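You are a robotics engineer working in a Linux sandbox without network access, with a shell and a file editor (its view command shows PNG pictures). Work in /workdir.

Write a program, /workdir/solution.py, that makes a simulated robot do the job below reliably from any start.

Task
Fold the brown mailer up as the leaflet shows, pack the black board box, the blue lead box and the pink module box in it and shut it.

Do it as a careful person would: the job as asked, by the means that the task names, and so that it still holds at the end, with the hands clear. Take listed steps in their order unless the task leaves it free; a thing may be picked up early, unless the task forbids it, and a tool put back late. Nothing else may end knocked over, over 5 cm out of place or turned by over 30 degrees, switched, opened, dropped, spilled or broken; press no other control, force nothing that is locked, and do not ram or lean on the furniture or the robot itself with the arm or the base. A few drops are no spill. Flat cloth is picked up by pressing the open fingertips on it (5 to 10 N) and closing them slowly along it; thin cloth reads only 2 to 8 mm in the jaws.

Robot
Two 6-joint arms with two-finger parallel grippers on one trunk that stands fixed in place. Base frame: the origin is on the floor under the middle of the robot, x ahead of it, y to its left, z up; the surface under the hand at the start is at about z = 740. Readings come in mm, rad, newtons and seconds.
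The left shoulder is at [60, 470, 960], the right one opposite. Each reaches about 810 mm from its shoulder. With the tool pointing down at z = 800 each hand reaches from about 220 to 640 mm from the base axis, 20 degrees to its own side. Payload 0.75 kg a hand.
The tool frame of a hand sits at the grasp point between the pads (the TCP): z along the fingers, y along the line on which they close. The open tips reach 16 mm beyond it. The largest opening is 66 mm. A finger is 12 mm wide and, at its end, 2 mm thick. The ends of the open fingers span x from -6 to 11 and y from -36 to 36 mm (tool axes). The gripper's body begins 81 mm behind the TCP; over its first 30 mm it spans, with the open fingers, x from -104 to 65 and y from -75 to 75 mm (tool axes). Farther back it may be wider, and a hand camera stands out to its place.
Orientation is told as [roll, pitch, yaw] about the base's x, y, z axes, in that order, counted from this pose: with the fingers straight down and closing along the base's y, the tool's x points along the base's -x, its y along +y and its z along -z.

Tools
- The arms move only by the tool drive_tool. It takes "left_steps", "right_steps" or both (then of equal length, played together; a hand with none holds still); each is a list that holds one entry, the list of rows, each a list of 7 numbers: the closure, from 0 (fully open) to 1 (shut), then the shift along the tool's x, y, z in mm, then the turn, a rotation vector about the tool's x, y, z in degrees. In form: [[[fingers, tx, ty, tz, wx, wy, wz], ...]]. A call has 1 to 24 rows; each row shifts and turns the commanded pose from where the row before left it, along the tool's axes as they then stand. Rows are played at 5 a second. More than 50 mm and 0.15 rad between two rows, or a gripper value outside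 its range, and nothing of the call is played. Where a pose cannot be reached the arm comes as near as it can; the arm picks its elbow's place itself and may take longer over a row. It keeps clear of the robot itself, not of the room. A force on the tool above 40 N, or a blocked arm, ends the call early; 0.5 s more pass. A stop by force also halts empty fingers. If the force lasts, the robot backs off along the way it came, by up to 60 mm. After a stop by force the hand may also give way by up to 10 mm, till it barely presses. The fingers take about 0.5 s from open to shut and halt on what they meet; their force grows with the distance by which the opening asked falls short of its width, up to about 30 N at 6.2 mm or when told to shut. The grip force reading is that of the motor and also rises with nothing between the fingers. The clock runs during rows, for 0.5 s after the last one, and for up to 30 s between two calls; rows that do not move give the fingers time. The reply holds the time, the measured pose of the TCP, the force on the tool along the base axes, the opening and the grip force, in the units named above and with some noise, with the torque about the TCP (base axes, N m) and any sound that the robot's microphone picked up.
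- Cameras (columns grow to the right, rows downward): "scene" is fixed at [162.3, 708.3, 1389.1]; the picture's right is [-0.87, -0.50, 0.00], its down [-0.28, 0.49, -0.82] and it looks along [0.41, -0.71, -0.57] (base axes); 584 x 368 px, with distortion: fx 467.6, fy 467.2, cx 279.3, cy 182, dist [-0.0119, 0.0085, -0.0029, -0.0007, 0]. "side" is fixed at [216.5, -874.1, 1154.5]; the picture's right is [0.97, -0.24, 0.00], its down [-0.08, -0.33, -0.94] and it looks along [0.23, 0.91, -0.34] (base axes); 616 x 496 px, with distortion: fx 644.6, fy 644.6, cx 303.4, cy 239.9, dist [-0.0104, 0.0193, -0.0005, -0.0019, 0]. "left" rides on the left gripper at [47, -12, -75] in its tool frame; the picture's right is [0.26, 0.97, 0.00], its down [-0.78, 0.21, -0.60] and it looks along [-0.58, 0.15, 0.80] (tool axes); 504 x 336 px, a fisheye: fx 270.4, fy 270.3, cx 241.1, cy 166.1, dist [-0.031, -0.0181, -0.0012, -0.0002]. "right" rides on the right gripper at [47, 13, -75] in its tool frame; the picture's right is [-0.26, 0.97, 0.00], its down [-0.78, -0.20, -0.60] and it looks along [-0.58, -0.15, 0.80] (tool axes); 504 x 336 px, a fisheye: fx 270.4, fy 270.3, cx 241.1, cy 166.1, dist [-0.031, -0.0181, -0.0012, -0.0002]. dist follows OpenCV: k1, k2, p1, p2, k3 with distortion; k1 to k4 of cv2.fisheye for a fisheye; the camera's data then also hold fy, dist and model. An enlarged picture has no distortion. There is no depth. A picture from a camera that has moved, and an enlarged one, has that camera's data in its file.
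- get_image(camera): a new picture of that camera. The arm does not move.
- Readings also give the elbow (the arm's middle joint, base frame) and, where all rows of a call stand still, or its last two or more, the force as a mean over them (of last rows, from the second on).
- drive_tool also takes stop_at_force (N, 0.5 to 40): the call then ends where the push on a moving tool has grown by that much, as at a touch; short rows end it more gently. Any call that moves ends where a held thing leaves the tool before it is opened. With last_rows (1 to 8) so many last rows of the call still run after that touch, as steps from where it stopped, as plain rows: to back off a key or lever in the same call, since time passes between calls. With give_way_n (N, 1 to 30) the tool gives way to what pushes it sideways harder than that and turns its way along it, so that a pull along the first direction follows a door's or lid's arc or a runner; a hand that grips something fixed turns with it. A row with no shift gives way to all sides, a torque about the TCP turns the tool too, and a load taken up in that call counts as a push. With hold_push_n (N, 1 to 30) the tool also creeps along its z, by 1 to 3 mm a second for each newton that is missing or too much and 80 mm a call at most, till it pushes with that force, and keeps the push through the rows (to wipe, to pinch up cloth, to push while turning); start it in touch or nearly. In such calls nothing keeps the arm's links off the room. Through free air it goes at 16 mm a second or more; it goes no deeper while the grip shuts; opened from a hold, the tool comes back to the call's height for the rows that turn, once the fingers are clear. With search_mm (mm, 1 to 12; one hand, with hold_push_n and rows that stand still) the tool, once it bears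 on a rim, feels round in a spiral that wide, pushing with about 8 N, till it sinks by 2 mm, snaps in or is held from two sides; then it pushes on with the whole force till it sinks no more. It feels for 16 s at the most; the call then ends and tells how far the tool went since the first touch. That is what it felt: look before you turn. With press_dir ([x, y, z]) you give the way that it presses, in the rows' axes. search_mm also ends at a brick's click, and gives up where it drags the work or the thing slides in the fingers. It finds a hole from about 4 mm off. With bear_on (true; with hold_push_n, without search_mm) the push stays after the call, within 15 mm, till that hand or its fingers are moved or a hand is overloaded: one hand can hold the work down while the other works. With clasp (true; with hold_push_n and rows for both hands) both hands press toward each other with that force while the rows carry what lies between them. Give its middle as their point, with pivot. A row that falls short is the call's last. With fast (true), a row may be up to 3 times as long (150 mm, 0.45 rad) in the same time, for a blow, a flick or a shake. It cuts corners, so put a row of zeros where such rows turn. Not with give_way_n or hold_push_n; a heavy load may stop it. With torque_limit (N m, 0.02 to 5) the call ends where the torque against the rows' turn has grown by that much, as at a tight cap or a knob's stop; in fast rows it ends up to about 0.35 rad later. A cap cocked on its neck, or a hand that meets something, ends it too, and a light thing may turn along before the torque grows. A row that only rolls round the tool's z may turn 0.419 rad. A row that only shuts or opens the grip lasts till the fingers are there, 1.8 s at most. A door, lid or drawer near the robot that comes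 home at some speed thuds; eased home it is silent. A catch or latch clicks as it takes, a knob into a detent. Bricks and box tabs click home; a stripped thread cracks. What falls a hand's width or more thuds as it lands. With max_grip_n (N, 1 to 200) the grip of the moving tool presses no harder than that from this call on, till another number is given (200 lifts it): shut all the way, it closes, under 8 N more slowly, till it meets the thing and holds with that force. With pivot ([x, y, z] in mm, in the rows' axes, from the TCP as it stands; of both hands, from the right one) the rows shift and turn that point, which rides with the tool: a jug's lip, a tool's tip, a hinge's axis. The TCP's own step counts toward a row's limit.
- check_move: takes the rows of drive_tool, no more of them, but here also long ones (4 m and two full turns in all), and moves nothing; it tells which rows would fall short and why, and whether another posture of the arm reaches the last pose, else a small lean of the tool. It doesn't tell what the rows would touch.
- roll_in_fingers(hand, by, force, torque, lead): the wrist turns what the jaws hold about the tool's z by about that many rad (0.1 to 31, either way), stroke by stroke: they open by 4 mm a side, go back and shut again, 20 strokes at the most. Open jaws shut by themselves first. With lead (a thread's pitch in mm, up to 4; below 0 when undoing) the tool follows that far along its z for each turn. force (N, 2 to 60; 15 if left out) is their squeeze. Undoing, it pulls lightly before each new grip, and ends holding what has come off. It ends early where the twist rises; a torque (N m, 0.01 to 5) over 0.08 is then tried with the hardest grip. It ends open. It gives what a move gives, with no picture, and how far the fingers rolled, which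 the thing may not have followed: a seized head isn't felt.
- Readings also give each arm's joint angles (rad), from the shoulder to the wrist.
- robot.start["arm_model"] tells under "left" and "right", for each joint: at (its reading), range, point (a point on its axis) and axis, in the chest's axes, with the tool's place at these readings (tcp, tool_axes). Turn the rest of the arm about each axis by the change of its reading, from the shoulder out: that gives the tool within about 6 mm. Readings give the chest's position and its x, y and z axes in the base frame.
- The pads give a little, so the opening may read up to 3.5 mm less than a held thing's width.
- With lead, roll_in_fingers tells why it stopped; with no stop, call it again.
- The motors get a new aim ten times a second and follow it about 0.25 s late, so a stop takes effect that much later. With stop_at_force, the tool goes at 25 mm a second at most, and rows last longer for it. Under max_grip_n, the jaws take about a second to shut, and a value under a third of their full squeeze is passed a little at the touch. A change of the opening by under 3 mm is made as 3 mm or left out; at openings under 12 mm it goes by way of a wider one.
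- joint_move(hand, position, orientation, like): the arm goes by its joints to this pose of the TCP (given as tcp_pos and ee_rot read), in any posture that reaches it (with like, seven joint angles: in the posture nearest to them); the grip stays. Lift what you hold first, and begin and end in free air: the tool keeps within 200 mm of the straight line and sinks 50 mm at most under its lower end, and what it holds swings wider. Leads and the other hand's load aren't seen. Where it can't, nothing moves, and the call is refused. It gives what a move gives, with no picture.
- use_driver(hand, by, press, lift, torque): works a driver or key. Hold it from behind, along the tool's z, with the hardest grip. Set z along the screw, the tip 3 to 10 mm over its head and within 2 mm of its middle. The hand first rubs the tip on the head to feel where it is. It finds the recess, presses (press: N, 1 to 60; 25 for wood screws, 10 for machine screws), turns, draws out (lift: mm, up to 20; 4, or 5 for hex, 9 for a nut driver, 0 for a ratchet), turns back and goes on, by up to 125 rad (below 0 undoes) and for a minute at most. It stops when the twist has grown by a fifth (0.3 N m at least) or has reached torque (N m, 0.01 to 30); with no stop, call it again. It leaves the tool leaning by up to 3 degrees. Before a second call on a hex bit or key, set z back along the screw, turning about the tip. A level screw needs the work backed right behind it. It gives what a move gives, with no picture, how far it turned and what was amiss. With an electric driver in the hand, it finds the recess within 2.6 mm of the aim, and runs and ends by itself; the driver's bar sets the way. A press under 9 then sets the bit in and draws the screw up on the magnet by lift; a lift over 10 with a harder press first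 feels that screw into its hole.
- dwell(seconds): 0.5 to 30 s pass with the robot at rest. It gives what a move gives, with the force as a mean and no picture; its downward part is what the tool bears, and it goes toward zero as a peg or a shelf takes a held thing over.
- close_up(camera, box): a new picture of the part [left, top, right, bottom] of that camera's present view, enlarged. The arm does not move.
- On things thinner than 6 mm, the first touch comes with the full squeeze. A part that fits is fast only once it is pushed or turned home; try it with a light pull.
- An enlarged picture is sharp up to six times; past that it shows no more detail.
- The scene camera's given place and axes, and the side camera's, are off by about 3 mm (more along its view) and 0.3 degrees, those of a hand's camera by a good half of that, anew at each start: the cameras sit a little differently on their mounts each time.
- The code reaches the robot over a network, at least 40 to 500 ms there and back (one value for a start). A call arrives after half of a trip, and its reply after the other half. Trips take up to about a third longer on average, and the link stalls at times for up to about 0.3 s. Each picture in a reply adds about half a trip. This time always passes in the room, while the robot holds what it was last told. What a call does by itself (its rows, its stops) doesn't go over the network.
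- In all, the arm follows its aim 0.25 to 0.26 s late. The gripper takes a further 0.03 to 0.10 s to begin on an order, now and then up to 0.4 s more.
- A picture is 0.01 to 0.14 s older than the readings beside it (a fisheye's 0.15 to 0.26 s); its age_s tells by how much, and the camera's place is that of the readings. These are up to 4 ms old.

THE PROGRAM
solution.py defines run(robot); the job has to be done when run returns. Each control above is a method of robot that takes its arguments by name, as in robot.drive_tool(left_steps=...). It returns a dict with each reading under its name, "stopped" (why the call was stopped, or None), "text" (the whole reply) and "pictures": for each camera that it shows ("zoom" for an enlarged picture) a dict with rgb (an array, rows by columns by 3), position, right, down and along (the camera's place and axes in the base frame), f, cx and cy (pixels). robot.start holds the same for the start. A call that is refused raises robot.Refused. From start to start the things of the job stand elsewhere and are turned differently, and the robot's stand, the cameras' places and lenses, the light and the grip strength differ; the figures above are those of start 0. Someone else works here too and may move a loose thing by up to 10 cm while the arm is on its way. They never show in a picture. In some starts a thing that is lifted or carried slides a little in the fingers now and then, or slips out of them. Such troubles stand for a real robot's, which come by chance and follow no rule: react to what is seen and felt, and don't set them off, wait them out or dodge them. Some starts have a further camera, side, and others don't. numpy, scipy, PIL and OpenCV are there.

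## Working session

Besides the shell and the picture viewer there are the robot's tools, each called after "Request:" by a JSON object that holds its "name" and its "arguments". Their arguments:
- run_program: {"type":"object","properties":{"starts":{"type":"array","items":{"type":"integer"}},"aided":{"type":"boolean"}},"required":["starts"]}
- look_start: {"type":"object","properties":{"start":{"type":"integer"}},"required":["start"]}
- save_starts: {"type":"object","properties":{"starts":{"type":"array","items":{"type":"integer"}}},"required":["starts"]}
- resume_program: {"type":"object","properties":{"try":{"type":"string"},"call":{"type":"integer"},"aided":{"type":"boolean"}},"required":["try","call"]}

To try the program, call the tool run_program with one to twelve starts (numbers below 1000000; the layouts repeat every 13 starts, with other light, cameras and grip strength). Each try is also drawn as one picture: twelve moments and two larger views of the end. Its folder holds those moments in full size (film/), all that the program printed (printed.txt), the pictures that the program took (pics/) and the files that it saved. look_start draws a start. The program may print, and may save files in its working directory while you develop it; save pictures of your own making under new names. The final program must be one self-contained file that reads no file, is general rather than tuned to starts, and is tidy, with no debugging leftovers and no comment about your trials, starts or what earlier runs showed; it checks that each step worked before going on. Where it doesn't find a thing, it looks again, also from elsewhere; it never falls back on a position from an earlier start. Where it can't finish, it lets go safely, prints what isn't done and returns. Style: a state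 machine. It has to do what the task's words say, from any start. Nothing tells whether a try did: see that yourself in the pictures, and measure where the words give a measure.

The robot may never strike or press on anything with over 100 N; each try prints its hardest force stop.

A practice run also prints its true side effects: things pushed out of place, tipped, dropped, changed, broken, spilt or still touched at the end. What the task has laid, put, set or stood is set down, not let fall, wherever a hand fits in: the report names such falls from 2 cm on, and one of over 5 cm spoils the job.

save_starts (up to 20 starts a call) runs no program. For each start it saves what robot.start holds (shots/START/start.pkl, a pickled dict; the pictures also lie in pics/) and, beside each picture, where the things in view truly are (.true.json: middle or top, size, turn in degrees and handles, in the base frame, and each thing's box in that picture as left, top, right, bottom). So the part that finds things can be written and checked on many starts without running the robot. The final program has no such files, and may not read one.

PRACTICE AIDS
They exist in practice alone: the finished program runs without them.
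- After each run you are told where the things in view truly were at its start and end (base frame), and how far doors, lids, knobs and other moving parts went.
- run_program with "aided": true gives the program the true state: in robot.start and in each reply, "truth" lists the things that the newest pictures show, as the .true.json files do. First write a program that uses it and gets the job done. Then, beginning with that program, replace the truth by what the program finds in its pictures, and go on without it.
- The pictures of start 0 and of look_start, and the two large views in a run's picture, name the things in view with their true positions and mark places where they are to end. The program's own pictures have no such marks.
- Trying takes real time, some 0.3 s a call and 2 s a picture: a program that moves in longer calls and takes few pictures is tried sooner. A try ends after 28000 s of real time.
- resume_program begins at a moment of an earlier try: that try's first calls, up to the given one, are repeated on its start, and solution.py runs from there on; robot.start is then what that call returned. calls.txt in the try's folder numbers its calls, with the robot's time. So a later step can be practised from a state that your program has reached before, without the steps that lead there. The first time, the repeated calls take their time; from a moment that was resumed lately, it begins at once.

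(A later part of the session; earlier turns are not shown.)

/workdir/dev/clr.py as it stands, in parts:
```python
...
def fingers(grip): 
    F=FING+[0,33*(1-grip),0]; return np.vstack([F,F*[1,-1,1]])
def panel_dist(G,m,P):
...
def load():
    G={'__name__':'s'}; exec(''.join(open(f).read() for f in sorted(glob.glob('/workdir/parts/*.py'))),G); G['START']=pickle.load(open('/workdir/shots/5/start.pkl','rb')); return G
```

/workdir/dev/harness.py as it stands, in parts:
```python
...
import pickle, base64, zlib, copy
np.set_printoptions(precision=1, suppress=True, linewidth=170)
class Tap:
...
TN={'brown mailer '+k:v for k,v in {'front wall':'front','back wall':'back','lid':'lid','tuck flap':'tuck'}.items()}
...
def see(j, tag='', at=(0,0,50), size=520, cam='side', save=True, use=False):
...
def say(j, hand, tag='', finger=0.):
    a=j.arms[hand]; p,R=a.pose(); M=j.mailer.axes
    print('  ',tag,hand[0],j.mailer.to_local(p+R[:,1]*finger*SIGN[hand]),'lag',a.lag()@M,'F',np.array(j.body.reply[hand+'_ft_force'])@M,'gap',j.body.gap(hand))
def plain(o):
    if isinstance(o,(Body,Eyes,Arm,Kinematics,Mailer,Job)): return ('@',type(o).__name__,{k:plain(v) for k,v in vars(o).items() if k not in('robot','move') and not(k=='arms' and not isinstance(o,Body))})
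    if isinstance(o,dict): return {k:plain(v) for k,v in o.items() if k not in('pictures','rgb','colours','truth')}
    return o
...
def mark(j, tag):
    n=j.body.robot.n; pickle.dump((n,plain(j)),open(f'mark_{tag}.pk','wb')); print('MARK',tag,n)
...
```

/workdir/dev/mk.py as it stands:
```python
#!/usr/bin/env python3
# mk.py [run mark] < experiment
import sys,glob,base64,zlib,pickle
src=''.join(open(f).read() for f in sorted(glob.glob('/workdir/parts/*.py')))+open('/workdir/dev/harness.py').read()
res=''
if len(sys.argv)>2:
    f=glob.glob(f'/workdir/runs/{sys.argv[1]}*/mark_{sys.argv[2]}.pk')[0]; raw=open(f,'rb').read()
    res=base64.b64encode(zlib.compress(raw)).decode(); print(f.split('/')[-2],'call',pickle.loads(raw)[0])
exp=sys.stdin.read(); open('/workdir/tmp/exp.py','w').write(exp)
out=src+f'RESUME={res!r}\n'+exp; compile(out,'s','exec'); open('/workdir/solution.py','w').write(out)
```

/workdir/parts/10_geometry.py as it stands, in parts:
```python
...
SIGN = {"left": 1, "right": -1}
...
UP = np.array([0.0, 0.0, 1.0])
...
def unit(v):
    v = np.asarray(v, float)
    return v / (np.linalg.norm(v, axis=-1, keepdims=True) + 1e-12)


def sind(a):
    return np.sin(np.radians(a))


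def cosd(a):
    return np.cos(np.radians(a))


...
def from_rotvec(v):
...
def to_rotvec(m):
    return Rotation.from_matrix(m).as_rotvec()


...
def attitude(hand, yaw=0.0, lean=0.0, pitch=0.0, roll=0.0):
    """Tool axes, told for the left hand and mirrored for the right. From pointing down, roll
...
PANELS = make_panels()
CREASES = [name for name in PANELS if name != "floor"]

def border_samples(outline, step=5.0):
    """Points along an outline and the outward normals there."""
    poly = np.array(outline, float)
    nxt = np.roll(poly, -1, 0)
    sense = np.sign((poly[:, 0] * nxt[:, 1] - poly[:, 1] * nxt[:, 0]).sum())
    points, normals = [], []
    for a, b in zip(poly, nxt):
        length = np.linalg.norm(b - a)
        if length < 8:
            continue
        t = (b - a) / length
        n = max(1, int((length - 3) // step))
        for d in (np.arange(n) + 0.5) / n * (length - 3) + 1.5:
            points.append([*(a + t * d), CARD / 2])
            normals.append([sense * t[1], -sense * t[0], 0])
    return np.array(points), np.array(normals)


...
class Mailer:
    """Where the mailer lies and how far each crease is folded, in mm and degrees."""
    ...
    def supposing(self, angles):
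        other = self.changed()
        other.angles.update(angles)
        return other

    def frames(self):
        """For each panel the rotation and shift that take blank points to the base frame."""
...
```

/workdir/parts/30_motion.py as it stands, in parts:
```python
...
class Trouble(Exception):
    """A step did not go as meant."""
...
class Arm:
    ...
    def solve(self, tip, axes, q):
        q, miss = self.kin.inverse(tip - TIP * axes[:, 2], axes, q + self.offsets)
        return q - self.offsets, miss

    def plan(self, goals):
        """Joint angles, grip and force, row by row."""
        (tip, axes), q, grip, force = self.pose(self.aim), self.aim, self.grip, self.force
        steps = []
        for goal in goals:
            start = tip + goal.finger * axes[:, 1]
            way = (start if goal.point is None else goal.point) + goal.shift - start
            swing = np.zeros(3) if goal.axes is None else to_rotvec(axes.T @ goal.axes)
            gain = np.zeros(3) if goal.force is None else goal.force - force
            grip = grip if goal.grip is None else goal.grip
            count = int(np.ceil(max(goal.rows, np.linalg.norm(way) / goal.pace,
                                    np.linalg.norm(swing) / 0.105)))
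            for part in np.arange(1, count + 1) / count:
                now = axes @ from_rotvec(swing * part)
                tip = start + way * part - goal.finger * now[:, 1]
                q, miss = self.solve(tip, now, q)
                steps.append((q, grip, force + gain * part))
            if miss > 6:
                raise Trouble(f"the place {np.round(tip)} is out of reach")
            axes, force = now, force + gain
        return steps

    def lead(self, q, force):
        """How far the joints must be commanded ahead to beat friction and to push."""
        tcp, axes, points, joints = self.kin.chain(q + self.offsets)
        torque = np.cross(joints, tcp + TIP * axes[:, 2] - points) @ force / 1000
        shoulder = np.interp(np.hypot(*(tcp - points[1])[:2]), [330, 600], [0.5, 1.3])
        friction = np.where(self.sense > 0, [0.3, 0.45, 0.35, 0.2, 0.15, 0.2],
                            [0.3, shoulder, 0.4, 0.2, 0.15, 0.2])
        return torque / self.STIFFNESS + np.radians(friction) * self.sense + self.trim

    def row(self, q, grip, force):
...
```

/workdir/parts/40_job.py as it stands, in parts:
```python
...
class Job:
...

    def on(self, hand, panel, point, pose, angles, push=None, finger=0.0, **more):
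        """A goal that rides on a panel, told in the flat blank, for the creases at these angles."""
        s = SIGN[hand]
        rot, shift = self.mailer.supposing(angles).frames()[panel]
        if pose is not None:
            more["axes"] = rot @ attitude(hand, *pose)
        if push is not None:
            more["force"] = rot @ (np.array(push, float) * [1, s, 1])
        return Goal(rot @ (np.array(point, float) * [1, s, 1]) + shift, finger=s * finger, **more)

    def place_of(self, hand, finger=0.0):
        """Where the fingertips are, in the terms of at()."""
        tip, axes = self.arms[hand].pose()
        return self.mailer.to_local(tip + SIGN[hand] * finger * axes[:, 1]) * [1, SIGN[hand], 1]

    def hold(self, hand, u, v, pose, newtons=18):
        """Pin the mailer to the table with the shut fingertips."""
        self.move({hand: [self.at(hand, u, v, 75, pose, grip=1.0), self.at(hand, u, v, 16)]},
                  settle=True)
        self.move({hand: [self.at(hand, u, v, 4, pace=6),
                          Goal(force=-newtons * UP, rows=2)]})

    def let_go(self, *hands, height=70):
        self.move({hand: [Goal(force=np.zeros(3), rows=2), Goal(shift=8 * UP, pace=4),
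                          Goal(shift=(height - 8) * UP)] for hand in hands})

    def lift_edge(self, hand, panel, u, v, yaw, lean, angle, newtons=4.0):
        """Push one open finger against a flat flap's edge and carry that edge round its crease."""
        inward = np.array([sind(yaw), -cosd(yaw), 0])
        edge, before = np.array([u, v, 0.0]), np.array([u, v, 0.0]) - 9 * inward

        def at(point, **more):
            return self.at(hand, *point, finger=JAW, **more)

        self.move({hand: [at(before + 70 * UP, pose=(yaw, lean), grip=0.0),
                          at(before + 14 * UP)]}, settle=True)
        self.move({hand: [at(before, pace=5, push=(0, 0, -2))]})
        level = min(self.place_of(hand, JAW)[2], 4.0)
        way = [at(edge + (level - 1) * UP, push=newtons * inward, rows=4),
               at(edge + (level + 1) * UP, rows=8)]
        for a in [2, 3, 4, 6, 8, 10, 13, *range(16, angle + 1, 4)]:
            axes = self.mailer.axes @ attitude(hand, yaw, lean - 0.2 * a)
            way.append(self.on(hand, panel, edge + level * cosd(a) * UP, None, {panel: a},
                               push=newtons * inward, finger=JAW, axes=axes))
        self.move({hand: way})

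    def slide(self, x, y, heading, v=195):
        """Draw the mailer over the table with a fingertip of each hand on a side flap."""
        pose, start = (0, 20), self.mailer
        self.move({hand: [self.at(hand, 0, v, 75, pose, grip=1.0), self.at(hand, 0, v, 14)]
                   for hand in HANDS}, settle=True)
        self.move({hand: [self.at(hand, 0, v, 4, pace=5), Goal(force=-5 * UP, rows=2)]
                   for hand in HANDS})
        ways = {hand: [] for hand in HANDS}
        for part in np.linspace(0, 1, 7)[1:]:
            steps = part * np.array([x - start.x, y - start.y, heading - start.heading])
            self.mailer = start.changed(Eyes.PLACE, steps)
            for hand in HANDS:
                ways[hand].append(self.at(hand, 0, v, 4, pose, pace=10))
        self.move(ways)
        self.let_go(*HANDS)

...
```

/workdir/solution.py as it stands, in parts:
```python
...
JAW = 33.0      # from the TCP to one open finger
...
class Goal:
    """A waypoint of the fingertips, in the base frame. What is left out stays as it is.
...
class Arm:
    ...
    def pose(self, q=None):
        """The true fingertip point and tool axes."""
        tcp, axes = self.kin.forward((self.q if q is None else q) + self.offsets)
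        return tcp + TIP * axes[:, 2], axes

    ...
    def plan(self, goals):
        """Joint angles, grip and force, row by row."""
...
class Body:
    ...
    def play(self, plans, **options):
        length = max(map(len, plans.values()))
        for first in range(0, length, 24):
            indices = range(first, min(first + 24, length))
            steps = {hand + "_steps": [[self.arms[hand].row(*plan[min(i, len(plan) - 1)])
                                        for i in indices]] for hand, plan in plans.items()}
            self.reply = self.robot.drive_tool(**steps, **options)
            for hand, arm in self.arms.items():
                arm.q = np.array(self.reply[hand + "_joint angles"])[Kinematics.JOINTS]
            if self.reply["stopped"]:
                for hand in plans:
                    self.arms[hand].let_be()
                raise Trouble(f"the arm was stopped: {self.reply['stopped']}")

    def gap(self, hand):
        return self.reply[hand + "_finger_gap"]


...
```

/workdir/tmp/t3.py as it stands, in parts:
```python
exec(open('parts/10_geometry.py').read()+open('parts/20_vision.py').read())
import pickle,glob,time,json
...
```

```bash
cd /workdir && python3 - <<'E'
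s=open('parts/40_job.py').read()
a=s.index('    def on(self'); b=s.index('    def place_of')
s=s[:a]+'''    def on(self, hand, panel, point, angles, pose=None, push=None, ride=False, **more):
        """A goal at a point of a panel, told in the flat blank, for the creases at these angles.
        The push turns with the panel; the pose does so with ride."""
        s = SIGN[hand]
        folded = self.mailer.supposing({sided(hand, name): a for name, a in angles.items()})
        rot, shift = folded.frames()[sided(hand, panel)]
        goal = self.at(hand, 0, 0, 0, pose, **more)
        goal.point = rot @ (np.array(point, float) * [1, s, 1]) + shift
        if ride:
            goal.axes = rot @ attitude(hand, *pose)
        if push is not None:
            goal.force = rot @ (np.array(push, float) * [1, s, 1])
        return goal

'''+s[b:]
a=s.index('    def lift_edge'); b=s.index('    def slide')
s=s[:a]+'''    def meet_edge(self, hand, panel, u, v, yaw, lean, pitch=0.0, roll=0.0, newtons=4.0):
        """Stand one open finger on the table beside a flat flap. Gives the goals that push it
        against the edge and carry that edge 40 degrees round the flap's crease."""
        inward = np.array([sind(yaw), -cosd(yaw), 0])
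        edge = np.array([u, v, 0.0])
        before = edge - 9 * inward

        def at(point, **more):
            return self.at(hand, *point, finger=JAW, **more)

        self.move({hand: [at(before + 70 * UP, pose=(yaw, lean, pitch, roll), grip=0.0),
                          at(before + 14 * UP)]}, settle=True)
        self.move({hand: [at(before, pace=5, push=(0, 0, -2))]})
        level = min(self.place_of(hand, JAW)[2], 4.0)
        way = [at(edge + (level - 1) * UP, push=newtons * inward, rows=4),
               at(edge + (level + 1) * UP, rows=8)]
        return way + [self.on(hand, panel, edge + level * cosd(a) * UP, {panel: a},
                              (yaw, lean - 0.2 * a, pitch, roll), newtons * inward, finger=JAW)
                      for a in [2, 3, 4, 6, 8, 10, 13, *range(16, 41, 4)]]

'''+s[b:]
open('parts/40_job.py','w').write(s)
s=open('parts/10_geometry.py').read()
s=s.replace('''def border_samples(''','''def sided(hand, name):
    """The full name of a panel, on that hand's side where there are two."""
    return name if name in PANELS else f"{hand} {name}"


def border_samples(''')
open('parts/10_geometry.py','w').write(s)
E
cat > dev/dry.py <<'E'
# dry run of solution.py (a resume experiment): reach and clearance
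import sys,numpy as np,pickle,traceback
sys.path.insert(0,'/workdir/dev'); import clr
G={'__name__':'sol'}; exec(open('/workdir/solution.py').read(),G)
class Fake:
    Refused=KeyError; start=pickle.load(open('/workdir/shots/5/start.pkl','rb'))
    def drive_tool(s,**kw):
        r={'stopped':None,'text':''}
        for h,a in J[0].arms.items():
            q=np.zeros(7); q[[0,1,3,4,5,6]]=a.aim; r[h+'_joint angles']=q; r[h+'_finger_gap']=max(2.5,66*(1-a.grip)); r[h+'_ft_force']=np.zeros(3)
        return r
J=[]; ob=G['begin']
def begin(r): J.append(ob(r)); return J[0]
G['begin']=begin; G['see']=lambda j,*a,**k:dict(j.mailer.angles,fake=1); G['say']=lambda *a,**k:None; G['mark']=lambda *a:None; G['DRY']=True
oon=G['Job'].on
def on(s,hand,panel,point,angles,*a,**k):
    g=oon(s,hand,panel,point,angles,*a,**k); g.angles={G['sided'](hand,n):v for n,v in angles.items()}; return g
G['Job'].on=on
om=G['Body'].move; sh=G['short']
def move(s,ways,**kw):
    plans={}; states={}
    for h,goals in ways.items():
        a=s.arms[h]; keep=(a.aim,a.grip,a.force); plans[h]=[]; states[h]=[]
        try:
            for g in goals:
                p=a.plan([g]); plans[h]+=p; states[h]+=[getattr(g,'angles',None)]*len(p); a.aim,a.grip,a.force=p[-1]
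        finally: a.aim,a.grip,a.force=keep
    n=max(map(len,plans.values())); low=gap=q5=plate=lim=1e9; jump=0; hit={}; ang={}
    for i in range(n):
        C={}
        for h in ways:
            st=states[h][min(i,len(states[h])-1)]; ang={**ang,**st} if st else {k:v for k,v in ang.items() if len(ways)>1}
        m=J[0].mailer.supposing(ang)
        for h,a in s.arms.items():
            q,g=(plans[h][min(i,len(plans[h])-1)][:2] if h in plans else (a.aim,a.grip)); p,R=a.pose(q)
            B=p+clr.BODY@R.T; F=clr.fingers(g); Fw=p+F@R.T; C[h]=np.vstack([B[::7],Fw[::5]])
            if h in plans or ang:
                for k,(d,_,near) in clr.panel_dist(G,m,B).items():
                    if d<6: hit.setdefault(h[0]+'BODY-'+(sh(k) if ' ' in k else k),[]).append((i,d))
                for k,(d,_,near) in clr.panel_dist(G,m,Fw).items():
                    if len(near) and (h in plans or -F[near,2].min()>8): hit.setdefault(h[0]+'-'+(sh(k) if ' ' in k else k),[]).append((i,-F[near,2].min()))
            if h in plans:
                low=min(low,B[:,2].min()-740); q5=min(q5,abs(np.degrees(q[4]))); pr=plans[h][min(i,len(plans[h]))-1][0] if i else a.aim; jump=max(jump,np.degrees(np.abs(q-pr).max()))
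                plate=min(plate,np.maximum(B[:,0]-180,B[:,2]-833).min()); lim=min(lim,np.degrees(np.minimum(q-a.kin.limits[:,0],a.kin.limits[:,1]-q).min()))
        gap=min(gap,np.linalg.norm(C['left'][:,None]-C['right'],axis=2).min())
    msg=[f'{k} {v:.0f}' for k,v,t in(('low',low,low<15),('hands',gap,gap<35),('q5',q5,q5<15),('jump',jump,jump>14),('plate',plate,plate<15),('lim',lim,lim<8)) if t]
    msg+=[f"{k}[{v[0][0]}-{v[-1][0]}/{n} {(min if 'BODY' in k else max)(x[1] for x in v):.0f}]" for k,v in hit.items() if 'BODY' in k or max(x[1] for x in v)>(5 if '-a' not in sys.argv else -1)]
    if msg or '-v' in sys.argv:
        fr=[f for f in traceback.extract_stack() if f.filename=='<string>' and f.name not in('move','play')]
        print('>'.join(f'{f.name}:{f.lineno-L0 if f.lineno>L0 else f.lineno}' for f in fr[-2:]),*msg,*([{h[0]:np.degrees(p[-1][0]).round() for h,p in plans.items()}] if '-v' in sys.argv else []))
    om(s,ways,**kw)
L0=open('/workdir/solution.py').read().split('\nRESUME=')[0].count('\n')+2
G['Body'].move=move
try: G['run'](Fake()); print('dry ok')
except Exception as e:
    print('DRY FAIL',repr(e),[(f.name,f.lineno-L0 if f.lineno>L0 else f.lineno) for f in traceback.extract_tb(e.__traceback__) if f.filename=='<string>'])
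E
sed -i 's/^np.set_printoptions/DRY=False\nnp.set_printoptions/' dev/harness.py
cat > tmp/e.py <<'E'
def run(robot):
    j=begin(robot); L,R='left','right'; A=lambda:j.mailer.angles
    see(j,use=True,save=False); j.slide(366,-15,0); see(j,'slid',use=True,save=False)
    j.hold(L,160,60,(0,32,12),14)
    way=j.meet_edge(R,'wing',178,141,0,20)
    j.move({R:way+[j.on(R,'wing',(178,141,0),{'wing':a},(0,20-.2*a),(0,-4,0),finger=JAW) for a in range(44,81,4)]})
    A()['right wing']=37
    j.move({R:[j.on(R,'wing',(178,141,0),{'wing':a},push=(0,0,0),finger=JAW) for a in range(72,30,-8)]+[j.at(R,170,175,70,(0,20))]})
    j.let_go(L); j.hold(L,0,185,(0,28,0),20); see(j,'wing',use=True,save=False)
    def g(b,w,p=(182,116,1.5),**k): return j.on(R,'wing',p,{'back':b,'lid':0,'wing':w},(0,90,0,180),ride=True,**k)
    j.move({R:[j.at(R,150,180,110,(0,35,0,90),grip=.68),g(0,40,(182,152,1.5))]},settle=True); mark(j,'f')
    j.move({R:[g(0,40,pace=8),Goal(grip=1.,rows=4)]})
    W=lambda b:np.interp(b,[0,100,160],[40,0,-35])
    for a0,a1 in((5,90),(95,135),(140,170)):
        j.move({R:[g(b,W(b)) for b in range(a0,a1+1,5)]}); say(j,R,a1); see(j,at=(0,0,70),cam='scene'); see(j,save=False)
    j.move({R:[g(b,np.interp(b,[85,170],[-5,-35])) for b in range(165,84,-5)]+[Goal(grip=.3,rows=3),g(85,-5,(182,180,1.5))]})
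    A().update({'back':87,'right wing':-8})
    see(j,'rel',at=(0,0,70),use=True); see(j,save=False,cam='scene')
    j.move({R:[j.at(R,60,240,170,(0,50,0,90)),j.at(R,-40,200,170,(0,10,0,0)),j.at(R,-90,100,120,(60,10))]}); j.let_go(L); mark(j,'g')
    j.hold(L,22,75,(0,38,28))
    way=j.meet_edge(R,'front',-114.5,40,90,12)
    def f(a,**k): return j.on(R,'front',(-56.5-np.interp(a,[50,90],[58,46]),40,-1),{'front':a},(90,np.interp(a,[40,90,165],[4,15,36])),(np.interp(a,[40,70],[4,0]),0,np.interp(a,[40,160],[0,2.5])),finger=JAW,**k)
    j.move({R:way}); say(j,R,40,JAW); see(j,at=(-40,0,40),size=400)
    for a0,a1 in((45,90),(95,175)):
        j.move({R:[f(a) for a in range(a0,a1+1,5)]}); say(j,R,a1,JAW); see(j,at=(-40,0,40),size=400)
    j.move({R:[f(a) for a in range(165,74,-10)]+[j.at(R,-85,60,85,(90,10),push=(0,0,0),finger=JAW)]}); A()['front']=88
    see(j,'rel',at=(-40,0,40),size=400,use=True); mark(j,'h')
E
python3 dev/mk.py 013 a < tmp/e.py && python3 dev/dry.py
```

```text
013_start5 call 31
DRY FAIL Trouble('the place [544. -90. 791.] is out of reach') [('run', 6), ('plan', 517)]
```

```bash
cd /workdir && sed -i 's/j.slide(366,-15,0)/j.slide(340,-20,0)/; s/^    j.hold(L,22,75,(0,38,28))/    j.slide(370,-20,0); see(j,use=True,save=False); j.hold(L,22,75,(0,38,28))/' tmp/e.py && python3 dev/mk.py 013 a < tmp/e.py && python3 dev/dry.py
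```

```text
013_start5 call 31
run:12 r-RW[5-8/9 24]
run:15 r-RW[0-17/18 24]
run:15 r-RW[0-8/9 24]
run:15 r-RW[0-6/7 24]
run:16 r-RW[0-16/23 24]
DRY FAIL Trouble('the place [392.  55. 815.] is out of reach') [('run', 20), ('hold', 682), ('plan', 517)]
```

```bash
cd /workdir && python3 - <<'E'
s=open('parts/30_motion.py').read()
a=s.index('    def plan(self'); b=s.index('    def lead(')
s=s[:a]+'''    def plan(self, goals):
        """Joint angles, grip and force, row by row."""
        steps = [(self.aim, self.grip, self.force)]
        for goal in goals:
            steps += self.leg(goal, *steps[-1])
        return steps[1:]

    def leg(self, goal, q, grip, force):
        """The rows to one goal; the wrist spins the long way round if its stop is in the way."""
        tip, axes = self.pose(q)
        start = tip + goal.finger * axes[:, 1]
        way = (start if goal.point is None else goal.point) + goal.shift - start
        change = np.eye(3) if goal.axes is None else axes.T @ goal.axes
        tilt = unit(np.cross(UP, change[:, 2])) * np.arccos(np.clip(change[2, 2], -1, 1))
        spin = to_rotvec(from_rotvec(-tilt) @ change)[2]
        gain = np.zeros(3) if goal.force is None else goal.force - force
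        grip = grip if goal.grip is None else goal.grip
        for spin in (spin, spin - np.copysign(2 * np.pi, spin)):
            count = int(np.ceil(max(goal.rows, np.linalg.norm(way) / goal.pace,
                                    np.linalg.norm([*tilt, spin]) / 0.105)))
            steps, joints = [], q
            for part in np.arange(1, count + 1) / count:
                now = axes @ from_rotvec(tilt * part) @ from_rotvec(spin * part * UP)
                joints, miss = self.solve(start + way * part - goal.finger * now[:, 1], now, joints)
                steps.append((joints, grip, force + gain * part))
            if miss < 6:
                return steps
        raise Trouble(f"the place {np.round(start + way)} is out of reach")

'''+s[b:]
open('parts/30_motion.py','w').write(s)
E
sed -i 's/j.hold(L,22,75,(0,38,28))/j.move({L:[j.at(L,-40,170,130,(0,20,5,180)),j.at(L,-20,62,75)]}); j.hold(L,18,62,(0,22,6,180))/; s/j.move({R:\[j.at(R,60,240,170,(0,50,0,90)),j.at(R,-40,200,170,(0,10,0,0)),j.at(R,-90,100,120,(60,10))\]})/j.move({R:[j.at(R,60,240,170,(0,50,0,90)),j.at(R,-40,220,150,(0,10,0,0))]})/' tmp/e.py && python3 dev/mk.py 013 a < tmp/e.py && python3 dev/dry.py
```

```text
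013_start5 call 31
run:12 r-RW[5-8/9 24]
run:15 r-RW[0-17/18 24]
run:15 r-RW[0-8/9 24]
run:15 r-RW[0-6/7 24]
run:16 r-RW[0-16/23 24]
run:20>hold:689 lBODY-lid[1-3/4 0] lBODY-tuck[1-1/4 2] lBODY-LW[1-3/4 0]
run:20>hold:691 lBODY-lid[0-4/5 0] lBODY-LW[0-4/5 0]
run:21>meet_edge:708 plate 7 lim 8
run:21>meet_edge:710 plate 3 lim 7
run:23 hands 30 plate 6 lim 7 lBODY-lid[12-25/26 0] lBODY-LW[12-25/26 0]
run:25 hands 17 lBODY-lid[0-9/10 0] lBODY-LW[0-9/10 0] r-front[0-9/10 7]
DRY FAIL Trouble('the place [344. -60. 776.] is out of reach') [('run', 25), ('plan', 503), ('leg', 526)]
```

```bash
cd /workdir && python3 - <<'E'
s=open('parts/40_job.py').read()
s=s.replace('''    def hold(self, hand, u, v, pose, newtons=18):''','''    def hold(self, hand, u, v, pose, newtons=18, back=0):''')
s=s.replace('''[self.at(hand, u, v, 75, pose, grip=1.0), self.at(hand, u, v, 16)]},
                  settle=True)''','''[self.at(hand, u - back, v, 75, pose, grip=1.0),
                          self.at(hand, u - back, v, 20), self.at(hand, u, v, 16)]}, settle=True)''')
s=s.replace('''        before = edge - 9 * inward
''','''        before, finger = edge - 9 * inward, JAW * cosd(roll)
''').replace("return self.at(hand, *point, finger=JAW, **more)","return self.at(hand, *point, finger=finger, **more)").replace("self.place_of(hand, JAW)[2]","self.place_of(hand, finger)[2]").replace("newtons * inward, finger=JAW)","newtons * inward, finger=finger)")
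open('parts/40_job.py','w').write(s)
e=open('tmp/e.py').read()
e=e[:e.index('    j.slide(370')]+'''    j.slide(380,-20,0); see(j,use=True,save=False)
    j.move({L:[j.at(L,-50,170,130,(0,20,5,180))]}); j.hold(L,20,64,(0,22,8,180),back=30)
    way=j.meet_edge(R,'front',-114.5,70,90,12,0,180)
    def f(a,**k): return j.on(R,'front',(-56.5-np.interp(a,[50,90],[58,46]),70,-1),{'front':a},(90,np.interp(a,[40,90,165],[4,15,36]),0,180),(np.interp(a,[40,70],[4,0]),0,np.interp(a,[40,160],[0,2.5])),finger=-JAW,**k)
    j.move({R:way}); say(j,R,40,-JAW); see(j,at=(-40,0,40),size=400)
    for a0,a1 in((45,90),(95,175)):
        j.move({R:[f(a) for a in range(a0,a1+1,5)]}); say(j,R,a1,-JAW); see(j,at=(-40,0,40),size=400)
    A()['front']=88; j.move({R:[f(a) for a in range(165,74,-10)]+[j.at(R,-85,80,85,(90,10,0,180),push=(0,0,0),finger=-JAW)]})
    see(j,'rel',at=(-40,0,40),size=400,use=True); mark(j,'h')
'''
open('tmp/e.py','w').write(e)
E
python3 dev/mk.py 013 a < tmp/e.py && python3 dev/dry.py
```

```text
013_start5 call 31
run:12 r-RW[5-8/9 24]
run:15 r-RW[0-17/18 24]
run:15 r-RW[0-8/9 24]
run:15 r-RW[0-6/7 24]
run:16 r-RW[0-16/23 24]
run:21>hold:689 lBODY-lid[7-8/9 0] lBODY-LW[7-8/9 0]
run:21>hold:691 lBODY-lid[0-4/5 0] lBODY-LW[0-4/5 0]
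run:22>meet_edge:710 plate 11
run:24 plate 14 lBODY-lid[12-25/26 0] lBODY-LW[12-25/26 0]
run:26 hands 27 lBODY-lid[0-9/10 0] lBODY-LW[0-9/10 0] r-front[0-9/10 7]
run:26 hands 16 lBODY-lid[0-16/17 0] lBODY-LW[0-16/17 0] l-front[10-11/17 45]
run:27 hands 16 lBODY-lid[0-9/12 0] lBODY-LW[0-9/12 0] r-front[0-9/12 7] l-front[2-2/12 45]
dry ok
```

```bash
cd /workdir && sed -i 's/j.hold(L,20,64,(0,22,8,180),back=30)/j.hold(L,24,70,(0,26,5,180),back=34)/; s/-114.5,70,90/-114.5,78,90/; s/\[58,46\]),70,-1/[58,46]),78,-1/' tmp/e.py && python3 dev/mk.py 013 a < tmp/e.py && python3 dev/dry.py | tail -5
```

```text
013_start5 call 31
run:24 plate 14 lBODY-lid[12-25/26 2] lBODY-LW[12-25/26 1]
run:26 lBODY-lid[0-9/10 2] lBODY-LW[0-9/10 1] r-front[0-9/10 7]
run:26 lBODY-lid[0-16/17 2] lBODY-LW[0-16/17 1]
run:27 lBODY-lid[0-9/12 2] lBODY-LW[0-9/12 1] r-front[0-9/12 7]
dry ok
```

Request:
{"name": "resume_program", "arguments": {"try": "013_start5", "call": 31, "aided": true}}

```text
start 5: the program ran to its end; ended at 165 s after 70 calls; force stops 0; side effects: sample mailer is still touched; picture: runs/023_start5/film.png
truly, at the start (base frame, mm): brown mailer middle [322.0, 14.0, 741.0], turned -84.0 degrees; black board box middle [491.0, -435.0, 749.0], turned 21.0 degrees; brown mailer inside top [326.0, 15.0, 743.0], turned -84.0 degrees; blue lead box middle [567.0, 263.0, 750.0], turned -77.0 degrees; pink module box middle [413.0, -306.0, 757.0], turned 126.0 degrees; brown mailer back wall middle [407.0, 23.0, 741.0], turned to -0.0 degrees (shut 90.0, open 0.0); brown mailer left outer wall middle [308.0, 146.0, 741.0], turned to -0.0 degrees (shut 90.0, open 0.0); brown mailer left back ear middle [393.0, 147.0, 741.0], turned to 0.0 degrees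 (shut 90.0, open 0.0); brown mailer right inner wall middle [342.0, -181.0, 741.0], turned to 0.0 degrees (shut 90.0, open 0.0); brown mailer right wall top middle [339.0, -150.0, 741.0], turned to 0.0 degrees (shut 90.0, open 0.0); brown mailer front wall middle [237.0, 6.0, 741.0], turned to 0.0 degrees (shut 90.0, open 0.0); brown mailer left wall top middle [305.0, 178.0, 741.0], turned to 0.0 degrees (shut 90.0, open 0.0); brown mailer right outer wall middle [335.0, -118.0, 741.0], turned to -0.0 degrees (shut 90.0, open 0.0); brown mailer left front ear middle [225.0, 130.0, 741.0], turned to -0.0 degrees (shut 90.0, open 0.0); brown mailer lid middle [490.0, 32.0, 741.0], turned to -0.0 degrees (shut 90.0, open 0.0); brown mailer right back ear middle [418.0, -101.0, 741.0], turned to 0.0 degrees (shut 90.0, open 0.0)
truly, at the end (base frame, mm): brown mailer middle [382.0, -21.0, 741.0], turned -86.0 degrees; black board box middle [491.0, -435.0, 749.0], turned 21.0 degrees; brown mailer inside top [386.0, -21.0, 743.0], turned -86.0 degrees; blue lead box middle [567.0, 263.0, 750.0], turned -77.0 degrees; pink module box middle [415.0, -381.0, 757.0], turned 106.0 degrees; brown mailer left outer wall middle [373.0, 111.0, 742.0], turned to 0.1 degrees (shut 90.0, open 0.0); brown mailer left back ear middle [457.0, 109.0, 742.0], turned to 0.1 degrees (shut 90.0, open 0.0); brown mailer left wall top middle [370.0, 143.0, 742.0], turned to -0.1 degrees (shut 90.0, open 0.0); brown mailer back wall middle [467.0, -15.0, 741.0], turned to 0.0 degrees (shut 90.0, open 0.0); brown mailer left front ear middle [289.0, 97.0, 742.0], turned to 0.0 degrees (shut 90.0, open 0.0); brown mailer right front ear middle [307.0, -152.0, 742.0], turned to 0.0 degrees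 (shut 90.0, open 0.0); brown mailer left inner wall middle [368.0, 175.0, 742.0], turned to 0.1 degrees (shut 90.0, open 0.0); brown mailer front wall middle [297.0, -27.0, 742.0], turned to 0.6 degrees (shut 90.0, open 0.0); brown mailer right outer wall middle [391.0, -154.0, 742.0], turned to 0.1 degrees (shut 90.0, open 0.0); brown mailer right wall top middle [394.0, -186.0, 742.0], turned to -0.1 degrees (shut 90.0, open 0.0); brown mailer left lid wing middle [544.0, 103.0, 742.0], turned to 0.2 degrees (shut 90.0, open 0.0)
truly, parts that move: brown mailer back wall turns from 90 (shut) to 0 (open) degrees: -0 at the start, -0.1 to -0 on the way, 0 at the end; brown mailer left outer wall turns from 90 (shut) to 0 (open) degrees: -0 at the start, -0 to 0.1 on the way, 0.1 at the end; brown mailer left back ear turns from 90 (shut) to 0 (open) degrees: 0 at the start, 0 to 0.1 on the way, 0.1 at the end; brown mailer right inner wall turns from 90 (shut) to 0 (open) degrees: 0 at the start, 0 to 0.2 on the way, 0.1 at the end; brown mailer right wall top turns from 90 (shut) to 0 (open) degrees: 0 at the start, -0.2 to 0.2 on the way, -0.1 at the end; brown mailer front wall turns from 90 (shut) to 0 (open) degrees: 0 at the start, 0 to 0.6 on the way, 0.6 at the end; brown mailer left wall top turns from 90 (shut) to 0 (open) degrees: 0 at the start, -0.4 to 0.5 on the way, -0.1 at the end; brown mailer right outer wall turns from 90 (shut) to 0 (open) degrees: -0 at the start, -0 to 0.1 on the way, 0.1 at the end
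T   (326.0, -17.0, 742.0, 1.0, 0) 
T  slid (336.0, -19.0, 742.0, 1.0, 0) 
T  wing (340.0, -20.0, 742.0, 1.0, 0) RW=4
MARK f 59
   90 r [  55.  -114.7  128.5] lag [0.3 1.2 1.5] F [0.8 1.4 1.3] gap 0.0
T 0  (340.0, -20.0, 742.0, 1.0, 0) RW=4
T   (340.0, -20.0, 742.0, 1.0, 0) RW=4
   135 r [ -24.7 -113.6   97.2] lag [1.5 0.9 0.9] F [ 3.   0.9 -2. ] gap 0.0
T 1  (340.0, -20.0, 742.0, 1.0, 0) 
T   (340.0, -20.0, 742.0, 1.0, 0) 
   170 r [ -62.5 -111.2   38.7] lag [2.2 0.4 1.6] F [ 0.5 -0.5  1.2] gap 0.0
T 2  (340.0, -20.0, 742.0, 1.0, 0) 
T   (340.0, -20.0, 742.0, 1.0, 0) 
T 3 rel (340.0, -20.0, 742.0, 1.0, 0) RW=4
T   (340.0, -20.0, 742.0, 1.0, 0) RW=4
MARK g 74
T   (376.0, -21.0, 742.0, 1.0, 0) 
   40 r [-84.5 -87.4  37.4] lag [16.9 -9.2  0.5] F [-1.9 -1.8 -0.6] gap 65.8
T 4  (382.0, -21.0, 741.0, 4.0, 0) front=1
   90 r [-51.4 -81.9  49.2] lag [ 7.5 -3.8  2.1] F [-1.1 -1.1  1.2] gap 65.8
T 5  (382.0, -21.0, 741.0, 4.0, 0) front=1
   175 r [-10.1 -80.    5.9] lag [ 0.9 -2.3 -2.2] F [-0.5 -0.1  1.7] gap 65.8
T 6  (382.0, -21.0, 741.0, 4.0, 0) front=1
T 7 rel (382.0, -21.0, 741.0, 4.0, 0) front=1
MARK h 101
```

```bash
cd /workdir && for r in 016 017 018 019 020; do echo "== $r"; sed -n '/^def run/,$p' runs/${r}*/solution.py | cut -c1-200 | head -14; cut -c1-130 runs/${r}*/printed.txt | head -16; done
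```

```text
== 016
def run(robot):
    j=begin(robot); j.mailer=Mailer(326.5,-17,1.5)
    L,R='left','right'
    j.move({L:[j.at(L,160,60,80,(0,35,-70)),j.at(L,160,60,20)],R:[j.at(R,180,155,70,(0,25,-90),grip=0.,finger=33),j.at(R,180,151,12,finger=33)]},settle=True)
    j.move({L:[j.at(L,160,60,3,pace=6),j.at(L,160,60,3,push=(0,0,-14),rows=2)]}); say(j,L,'hold')
    j.move({R:[j.at(R,180,151,0,pace=6,push=(0,0,-2),finger=33),j.at(R,180,141,0,push=(0,-4.5,-2),rows=3,finger=33),j.at(R,180,141,0,push=(0,-4.5,0),rows=2,finger=33)]}); say(j,R,'edge',33)
    j.move({R:[j.at(R,180,91.5+49.5*cosd(a),.5+49.5*sind(a),(0,25-.4*a,-90),push=(0,-4.5*cosd(a),-4.5*sind(a)),finger=33) for a in range(4,89,4)]}); see(j,'arc',save=False)
    j.move({R:[Goal(shift=(0,0,15),force=np.zeros(3),pace=5),Goal(shift=(0,-60,10))],L:[Goal(shift=(0,0,6),force=np.zeros(3),rows=2),Goal(shift=(0,0,30)),j.at(L,-35,70,30,(0,35,-90))]}); A=see(j,'rel'
    j.move({L:[j.at(L,-35,70,3,pace=6),j.at(L,-35,70,3,push=(0,0,-18),rows=2)]})
    mark(j,'b')
    w0=A['right wing'] if 'right wing' in A else 42
    ax=turn(UP,15)@attitude(0,90,90); P=(190,116,1.5)
    def g(b,l,w,p=P,**k): return on(j,R,'right wing',p,ax,{'back':b,'lid':l,'right wing':w},**k)
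    j.move({R:[g(0,0,w0,(199,152,1.5),grip=.62)]},settle=True)
   hold l [160.3  58.4   6.9] lag [ 0.3 -1.6  3.9] F [-3.3  2.9 20.5] gap 0.0
   edge r [ 182.9 -141.5    1.8] lag [ 3.9 -0.8  2.4] F [ -1.7 -14.    5.1] gap 66.0
Traceback (most recent call last):
  File "solution.py", line 738, in run
    j.move({R:[j.at(R,180,91.5+49.5*cosd(a),.5+49.5*sind(a),(0,25-.4*a,-90),push=(0,-4.5*cosd(a),-4.5*sind(a)),finger=33) for a in
    ~~~~~~^^^^^^^^^^^^^^^^^^^^^^^^^^^^^^^^^^^^^^^^^^^^^^^^^^^^^^^^^^^^^^^^^^^^^^^^^^^^^^^^^^^^^^^^^^^^^^^^^^^^^^^^^^^^^^^^^^^^^^^^
  File "solution.py", line 549, in move
    plans = {hand: self.arms[hand].plan(goals) for hand, goals in ways.items()}
                   ~~~~~~~~~~~~~~~~~~~~^^^^^^^
  File "solution.py", line 508, in plan
    raise Trouble(f"the place {np.round(tip)} is out of reach")
<run_path>.Trouble: the place [508. -83. 785.] is out of reach
== 017
def run(robot):
    j=begin(robot); j.mailer=Mailer(326.5,-17,1.5)
    L,R='left','right'
    j.move({L:[j.at(L,160,60,80,(0,32,12)),j.at(L,160,60,20)],R:[j.at(R,175,155,70,(0,25,10),grip=0.,finger=33),j.at(R,175,151,12,finger=33)]},settle=True)
    j.move({L:[j.at(L,160,60,3,pace=6),j.at(L,160,60,3,push=(0,0,-14),rows=2)]}); say(j,L,'hold')
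    j.move({R:[j.at(R,175,151,0,pace=6,push=(0,0,-2),finger=33),j.at(R,175,141,0,push=(0,-4.5,-2),rows=3,finger=33),j.at(R,175,141,0,push=(0,-4.5,0),rows=2,finger=33)]}); say(j,R,'edge',33)
    j.move({R:[j.at(R,175,91.5+49.5*cosd(a),.5+49.5*sind(a),(0,25-.2*a,10+.1*a),push=(0,-4.5*cosd(a),-4.5*sind(a)),finger=33) for a in range(4,89,4)]}); see(j,'arc',save=False)
    j.move({R:[Goal(shift=(0,0,15),force=np.zeros(3),pace=5),Goal(shift=(0,-60,10))],L:[Goal(shift=(0,0,6),force=np.zeros(3),rows=2),Goal(shift=(0,0,30)),j.at(L,-35,70,30,(0,35,0))]}); A=see(j,'rel',u
    j.move({L:[j.at(L,-35,70,3,pace=6),j.at(L,-35,70,3,push=(0,0,-18),rows=2)]})
    mark(j,'b')
    w0=A.get('right wing') or 42
    P=(190,116,1.5)
    def g(b,l,w,p=P,**k): return j.on(R,'right wing',p,(0,90,-15),{'back':b,'lid':l,'right wing':w},**k)
    j.move({R:[g(0,0,w0,(199,152,1.5),grip=.68)]},settle=True)
   hold l [161.6  58.9   7.8] lag [ 1.6 -1.1  4.8] F [-0.8  0.7 17.7] gap 0.0
   edge r [ 176.4 -142.2    3.2] lag [ 2.2 -1.3  3.6] F [ -4.7 -14.1   7.5] gap 66.0
T  arc (327.0, -17.0, 742.0, 2.0, 0) 
T 0 rel (327.0, -17.0, 742.0, 2.0, 0) 
MARK b 42
   grip r [ 191.9 -106.5   18.3] lag [1.9 3.2 0.4] F [-3.9 -1.4  1.9] gap 0.0
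T 1  (327.0, -18.0, 741.0, 2.0, 0) 
   (45, 0, 24.0) r [ 144.6 -113.2  103.8] lag [0.7 0.7 0.9] F [ 3.9  0.8 -2.1] gap 0.0
T 2  (327.0, -18.0, 741.0, 2.0, 0) 
   (90, 0, np.float64(0.0)) r [  56.9 -114.1  137.6] lag [0.4 1.9 2.6] F [ 2.7  0.7 -3.1] gap 0.0
T 3  (327.0, -18.0, 741.0, 2.0, 0) 
   (130, -40, 0) r [  20.9 -113.6  124.9] lag [1.7 2.4 3.5] F [1.4 0.4 1.7] gap 0.0
T 4  (327.0, -18.0, 741.0, 2.0, 0) 
   (165, -75, 0) r [   2.8 -114.6   93.8] lag [2.3 1.4 1.8] F [ 1.1 -0.7  1.8] gap 0.0
T 5  (327.0, -18.0, 741.0, 2.0, 0) 
   (90, 0, 0) r [  56.7 -114.6  137.1] lag [0.2 1.4 2.1] F [-2.3 -0.6  2.1] gap 0.0
== 018
def run(robot):
    j=begin(robot); j.mailer=Mailer(326.5,-17,1.5)
    L,R='left','right'
    j.hold(L,160,60,(0,32,12),14)
    j.lift_edge(R,'right wing',178,141,0,25,10,88); say(j,R,'arc',33); see(j,'arc',save=False)
    j.move({R:[Goal(shift=(0,0,15),force=np.zeros(3),pace=5),Goal(shift=(0,-60,10))]}); j.let_go(L); A=see(j,'rel',use=True,save=False)
    if A.get('right wing',0)<20 and 'fake' not in A: return
    j.hold(L,-35,70,(70,5,-30))
    mark(j,'b')
    w0=A.get('right wing') or 42
    P=(190,116,1.5)
    def g(b,l,w,p=P,**k): return j.on(R,'right wing',p,(0,90,-15),{'back':b,'lid':l,'right wing':w},**k)
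    j.move({R:[g(0,0,w0,(199,152,1.5),grip=.68)]},settle=True)
    j.move({R:[g(0,0,w0,pace=8)]}); j.move({R:[Goal(grip=1.,rows=4)]}); say(j,R,'grip'); see(j,at=(120,0,60))
   arc r [171.  -97.4  39. ] lag [ -6.6  -2.7 -12.3] F [-3.2 -2.6  1.3] gap 65.8
T  arc (329.0, -16.0, 742.0, 2.0, 0) RW=2
T  rel (331.0, -17.0, 742.0, 2.0, 0) RW=2
== 019
def run(robot):
    j=begin(robot); j.mailer=Mailer(326.5,-17,1.5)
    L,R='left','right'
    j.hold(L,160,60,(0,32,12),16)
    def ang():
        j.body.robot.get_image(camera='right'); return j.body.robot.truth.get('brown mailer right lid wing',{}).get('now')
    def at(v,z,**k): return j.at(R,178,v,z,finger=33,**k)
    j.move({R:[at(152,70,pose=(0,25,0),grip=0.)]})
    for lean,pitch,F in ((25,0,2),(25,0,4),(25,0,7),(25,10,2),(25,10,4),(25,10,7),(12,0,2),(12,0,5),(45,0,2),(45,0,5)):
        j.move({R:[at(150,14,pose=(0,lean,pitch),push=(0,0,0))]},settle=True)
        j.move({R:[at(150,0,pace=5,push=(0,0,-2))]}); lv=j.place_of(R,33)[2]
        j.move({R:[at(141,lv-1,push=(0,-F,0),rows=4),at(141,lv+1,rows=8)]}); p0=j.place_of(R,33); a0=ang()
        j.move({R:[at(141,lv+3,rows=4),at(140,lv+8,rows=4)]}); p1=j.place_of(R,33); a1=ang(); f=j.body.reply['right_ft_force']
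        j.body.robot.dwell(seconds=4); a2=ang()
25 0 2 lv 3.1 [178.3 141.3   4.8] 2.6 [178.6 141.    9. ] 7.5 9.5 slip -0.6 [1.0, -5.3, -3.2] [327.0, -18.0, 742.0]
25 0 4 lv 2.4 [178.9 140.    3.4] 1.5 [178.8 139.4   8.7] 7.6 9.6 slip -0.3 [1.9, -8.8, -1.9] [328.0, -17.0, 742.0]
25 0 7 lv 2.1 [178.9 136.6   3.8] 1.4 [179.1 135.4  10.9] 9.9 12.2 slip 0.3 [1.9, -15.0, -1.1] [330.0, -15.0, 742.0]
25 10 2 lv 3.2 [175.5 136.    3.8] 0.2 [170.4 124.2  13.3] 1.1 1.1 slip 9.1 [0.5, 0.4, -2.1] [330.0, -15.0, 742.0]
25 10 4 lv 3.8 [176.  135.9   3.6] 1.5 [176.3 135.2   9.7] 8.2 9.7 slip -1.2 [2.1, -7.3, -3.2] [330.0, -15.0, 742.0]
25 10 7 lv 3.5 [151.3  91.5  10.4] 0.0 [151.8  91.9  17.2] 0.0 0.0 slip 13.6 [0.3, 1.3, -3.0] [332.0, -16.0, 742.0]
12 0 2 lv 2.0 [175.4 134.7   3.7] 2.0 [175.4 134.8   7.2] 6.5 8.4 slip -0.4 [1.0, -3.4, -2.7] [332.0, -16.0, 742.0]
12 0 5 lv 1.5 [175.3 134.8   3.2] 1.0 [174.6 134.4   4.6] 3.9 5.9 slip -0.2 [1.2, -9.4, -3.1] [332.0, -17.0, 742.0]
45 0 2 lv 2.7 [177.8 134.7   4.4] 1.4 [172.7 123.8  14.4] 0.5 0.5 slip 11.2 [4.0, 1.5, -2.5] [332.0, -17.0, 742.0]
45 0 5 lv 2.3 [177.9 133.7   4.6] 1.6 [178.9 132.3  12.9] 9.2 10.4 slip 2.6 [4.3, -7.2, -1.4] [334.0, -17.0, 742.0]
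== 020
def run(robot):
    j=begin(robot); j.mailer=Mailer(326.5,-17,1.5)
    L,R='left','right'
    j.hold(L,160,60,(0,32,12),14)
    j.lift_edge(R,'right wing',178,141,0,20,80); say(j,R,'arc',33); see(j,'arc',save=False)
    j.move({R:[Goal(shift=(0,0,15),force=np.zeros(3),pace=5),Goal(shift=(0,-60,10))]}); j.let_go(L); A=see(j,'rel',use=True,save=False)
    if A.get('right wing',0)<20 and 'fake' not in A: return
    j.hold(L,-35,70,(70,5,-30))
    mark(j,'b')
    w0=A.get('right wing') or 42
    P=(190,116,1.5)
    def g(b,l,w,p=P,**k): return j.on(R,'right wing',p,(0,90,-15),{'back':b,'lid':l,'right wing':w},**k)
    j.move({R:[g(0,0,w0,(199,152,1.5),grip=.68)]},settle=True)
    j.move({R:[g(0,0,w0,pace=8)]}); j.move({R:[Goal(grip=1.,rows=4)]}); say(j,R,'grip'); see(j,at=(120,0,60))
   arc r [ 179.3 -104.9   50.1] lag [ 1.6 -3.8 -0.3] F [-6.5 -7.6  6.9] gap 66.0
T  arc (327.0, -17.0, 742.0, 2.0, 0) RW=75
T  rel (328.0, -18.0, 742.0, 2.0, 0) RW=37
MARK b 50
   grip r [ 191.1 -108.7   15.4] lag [ 1.1  2.3 -0.9] F [-2.4 -2.4  0.2] gap 1.9
T 0  (328.0, -18.0, 741.0, 2.0, 0) RW=37
   (45, 0, 19.1) r [ 148.6 -116.3   98.9] lag [ 3.3 -1.7 -2.7] F [ 4.3  0.7 -4.6] gap 1.9
T 1  (326.0, -19.0, 744.0, 0.0, 2) back=34 front=2 LO=1 lid=8 RW=19
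   (90, 0, np.float64(0.0)) r [  59.9 -116.6  135.2] lag [ 3.4 -0.6  0.2] F [ 5.1  1.  -4. ] gap 1.9
T 2  (325.0, -20.0, 742.0, 0.0, 0) back=82 front=1 LO=1 lid=8 RW=-1
   (130, -40, 0) r [  35.6 -118.3  135.5] lag [16.3 -2.3 14.1] F [ 4.2 -1.3  9.3] gap 1.9
T 3  (322.0, -21.0, 741.0, -2.0, 0) back=95 front=1 LO=1 lid=-1 RW=-1
   (165, -75, 0) r [  30.5 -117.   131. ] lag [30. -1. 39.] F [ 3.  -5.6 30.5] gap 2.2
T 4  (322.0, -21.0, 741.0, -2.0, 0) back=97 front=1 LO=1 LW=-8 lid=-2 RW=1
   (90, 0, 0) r [  57.5 -115.2  132.7] lag [ 1.   0.8 -2.3] F [-2.9 -1.  -0.1] gap 1.9
T 5  (324.0, -20.0, 742.0, -1.0, 1) back=84 front=1 LFE=1 LO=1 lid=5 RW=-3
```

```bash
cd /workdir && cat >> dev/harness.py <<'E'
def truth(j,cam):
    tap=j.body.robot
    if DRY: return dict(j.mailer.angles),j.mailer
    tap.get_image(camera=cam); T=tap.truth; m=T.get('brown mailer')
    A={TN.get(n,n):t['now'] for n,t in T.items() if 'now' in t}
    return A,(Mailer(*m['centre'][:2],m['yaw']+90,{**j.mailer.angles,**{k:v for k,v in A.items() if k in PANELS}}) if m else j.mailer)
E
cat > tmp/e.py <<'E'
def run(robot):
    j=begin(robot); L,R='left','right'; j.mailer=Mailer(382,-21,4)
    def trial(hand,panel,u,v,yaw,lean,roll,F,Fz,angles,follow=0.2,pic=False):
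        j.mailer=truth(j,'side')[1].supposing(dict.fromkeys(CREASES,0))
        inw=np.array([sind(yaw),-cosd(yaw),0]); e=np.array([u,v,0.]); b=e-7*inw; fg=JAW*cosd(roll)
        at=lambda p,**k:j.at(hand,*p,finger=fg,**k)
        j.move({hand:[at(b+30*UP,pose=(yaw,lean,0,roll),grip=0.,push=(0,0,0)),at(b+12*UP)]},settle=True)
        j.move({hand:[at(b,pace=5,push=(0,0,-2))]}); lv=j.place_of(hand,fg)[2]
        j.move({hand:[at(e+(lv-1)*UP,push=F*inw-Fz*UP,rows=5),Goal(rows=2)]}); p0=j.place_of(hand,fg)
        out=f'{panel} l{lean} F{F} Fz{Fz} lv{lv:.1f} in{(p0-e)@inw:.1f} z{p0[2]:.1f}:'
        if pic: see(j,cam=hand)
        j.move({hand:[at(e+(lv+1)*UP,push=F*inw,rows=8)]})
        last=1
        for a in angles:
            j.move({hand:[j.on(hand,panel,e+lv*cosd(x)*UP,{panel:x},(yaw,lean-follow*x,0,roll),F*inw,finger=fg) for x in np.linspace(last,a,5)[1:]]}); last=a
            A,m=truth(j,hand); t=A.get(sided(hand,panel),np.nan)
            rot,sh=m.supposing({sided(hand,panel):np.nan_to_num(t)}).frames()[sided(hand,panel)]; p,Rr=j.arms[hand].pose()
            q=(p+Rr[:,1]*fg*SIGN[hand]-sh)@rot*[1,SIGN[hand],1]-e
            out+=f' {a}>{t:.0f}(s{q[2]-lv:.1f} r{q@inw:.1f} F{np.array(j.body.reply[hand+"_ft_force"])@m.axes*[1,SIGN[hand],1]@inw:.0f})'
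            if t<a*.4-1 and not DRY: break
        if pic: see(j,cam=hand)
        print(out,np.round([m.x,m.y,m.heading]))
        j.move({hand:[Goal(force=np.zeros(3),rows=2),Goal(shift=j.mailer.axes@(-15*inw*[1,SIGN[hand],1])+12*UP)]})
    j.let_go(L); j.move({R:[j.at(R,-100,70,80)]})
    j.hold(L,60,10,(0,30,0),22)
    trial(R,'front',-114.5,70,90,12,180,4,0,[3,7],pic=True)
    trial(R,'front',-114.5,70,90,12,180,4,2,[3,7])
    trial(R,'front',-114.5,70,90,6,180,6,2,[3,7])
    trial(R,'front',-114.5,70,90,12,180,5,2,[3,7,12,17,23,30,40],pic=True)
    j.move({R:[j.at(R,-100,150,100),j.at(R,0,230,70,(0,20))]})
    trial(R,'back ear',80,153,0,20,0,4,2,[3,7,12,17,23,30,40])
    j.move({R:[j.at(R,0,230,70,(0,20))]})
    trial(R,'outer',0,225,0,15,0,4,2,[2,5,9,14,20,28])
E
python3 dev/mk.py 023 h < tmp/e.py && python3 dev/dry.py | grep -v "r-\|plate"
```

```text
023_start5 call 101
front l6 F6 Fz2 lv0.0 in0.0 z-1.0: 3>0(s3.0 r0.0 F0) 7>0(s7.1 r0.2 F0) [382 -21   4]
outer l15 F4 Fz2 lv0.0 in0.0 z-1.0: 2>0(s4.3 r0.0 F0) 5>0(s10.6 r0.3 F0) 9>0(s19.1 r1.3 F0) 14>0(s29.5 r3.2 F0) 20>0(s41.7 r6.8 F0) 28>0(s57.4 r13.6 F0) [382 -21   4]
dry ok
```

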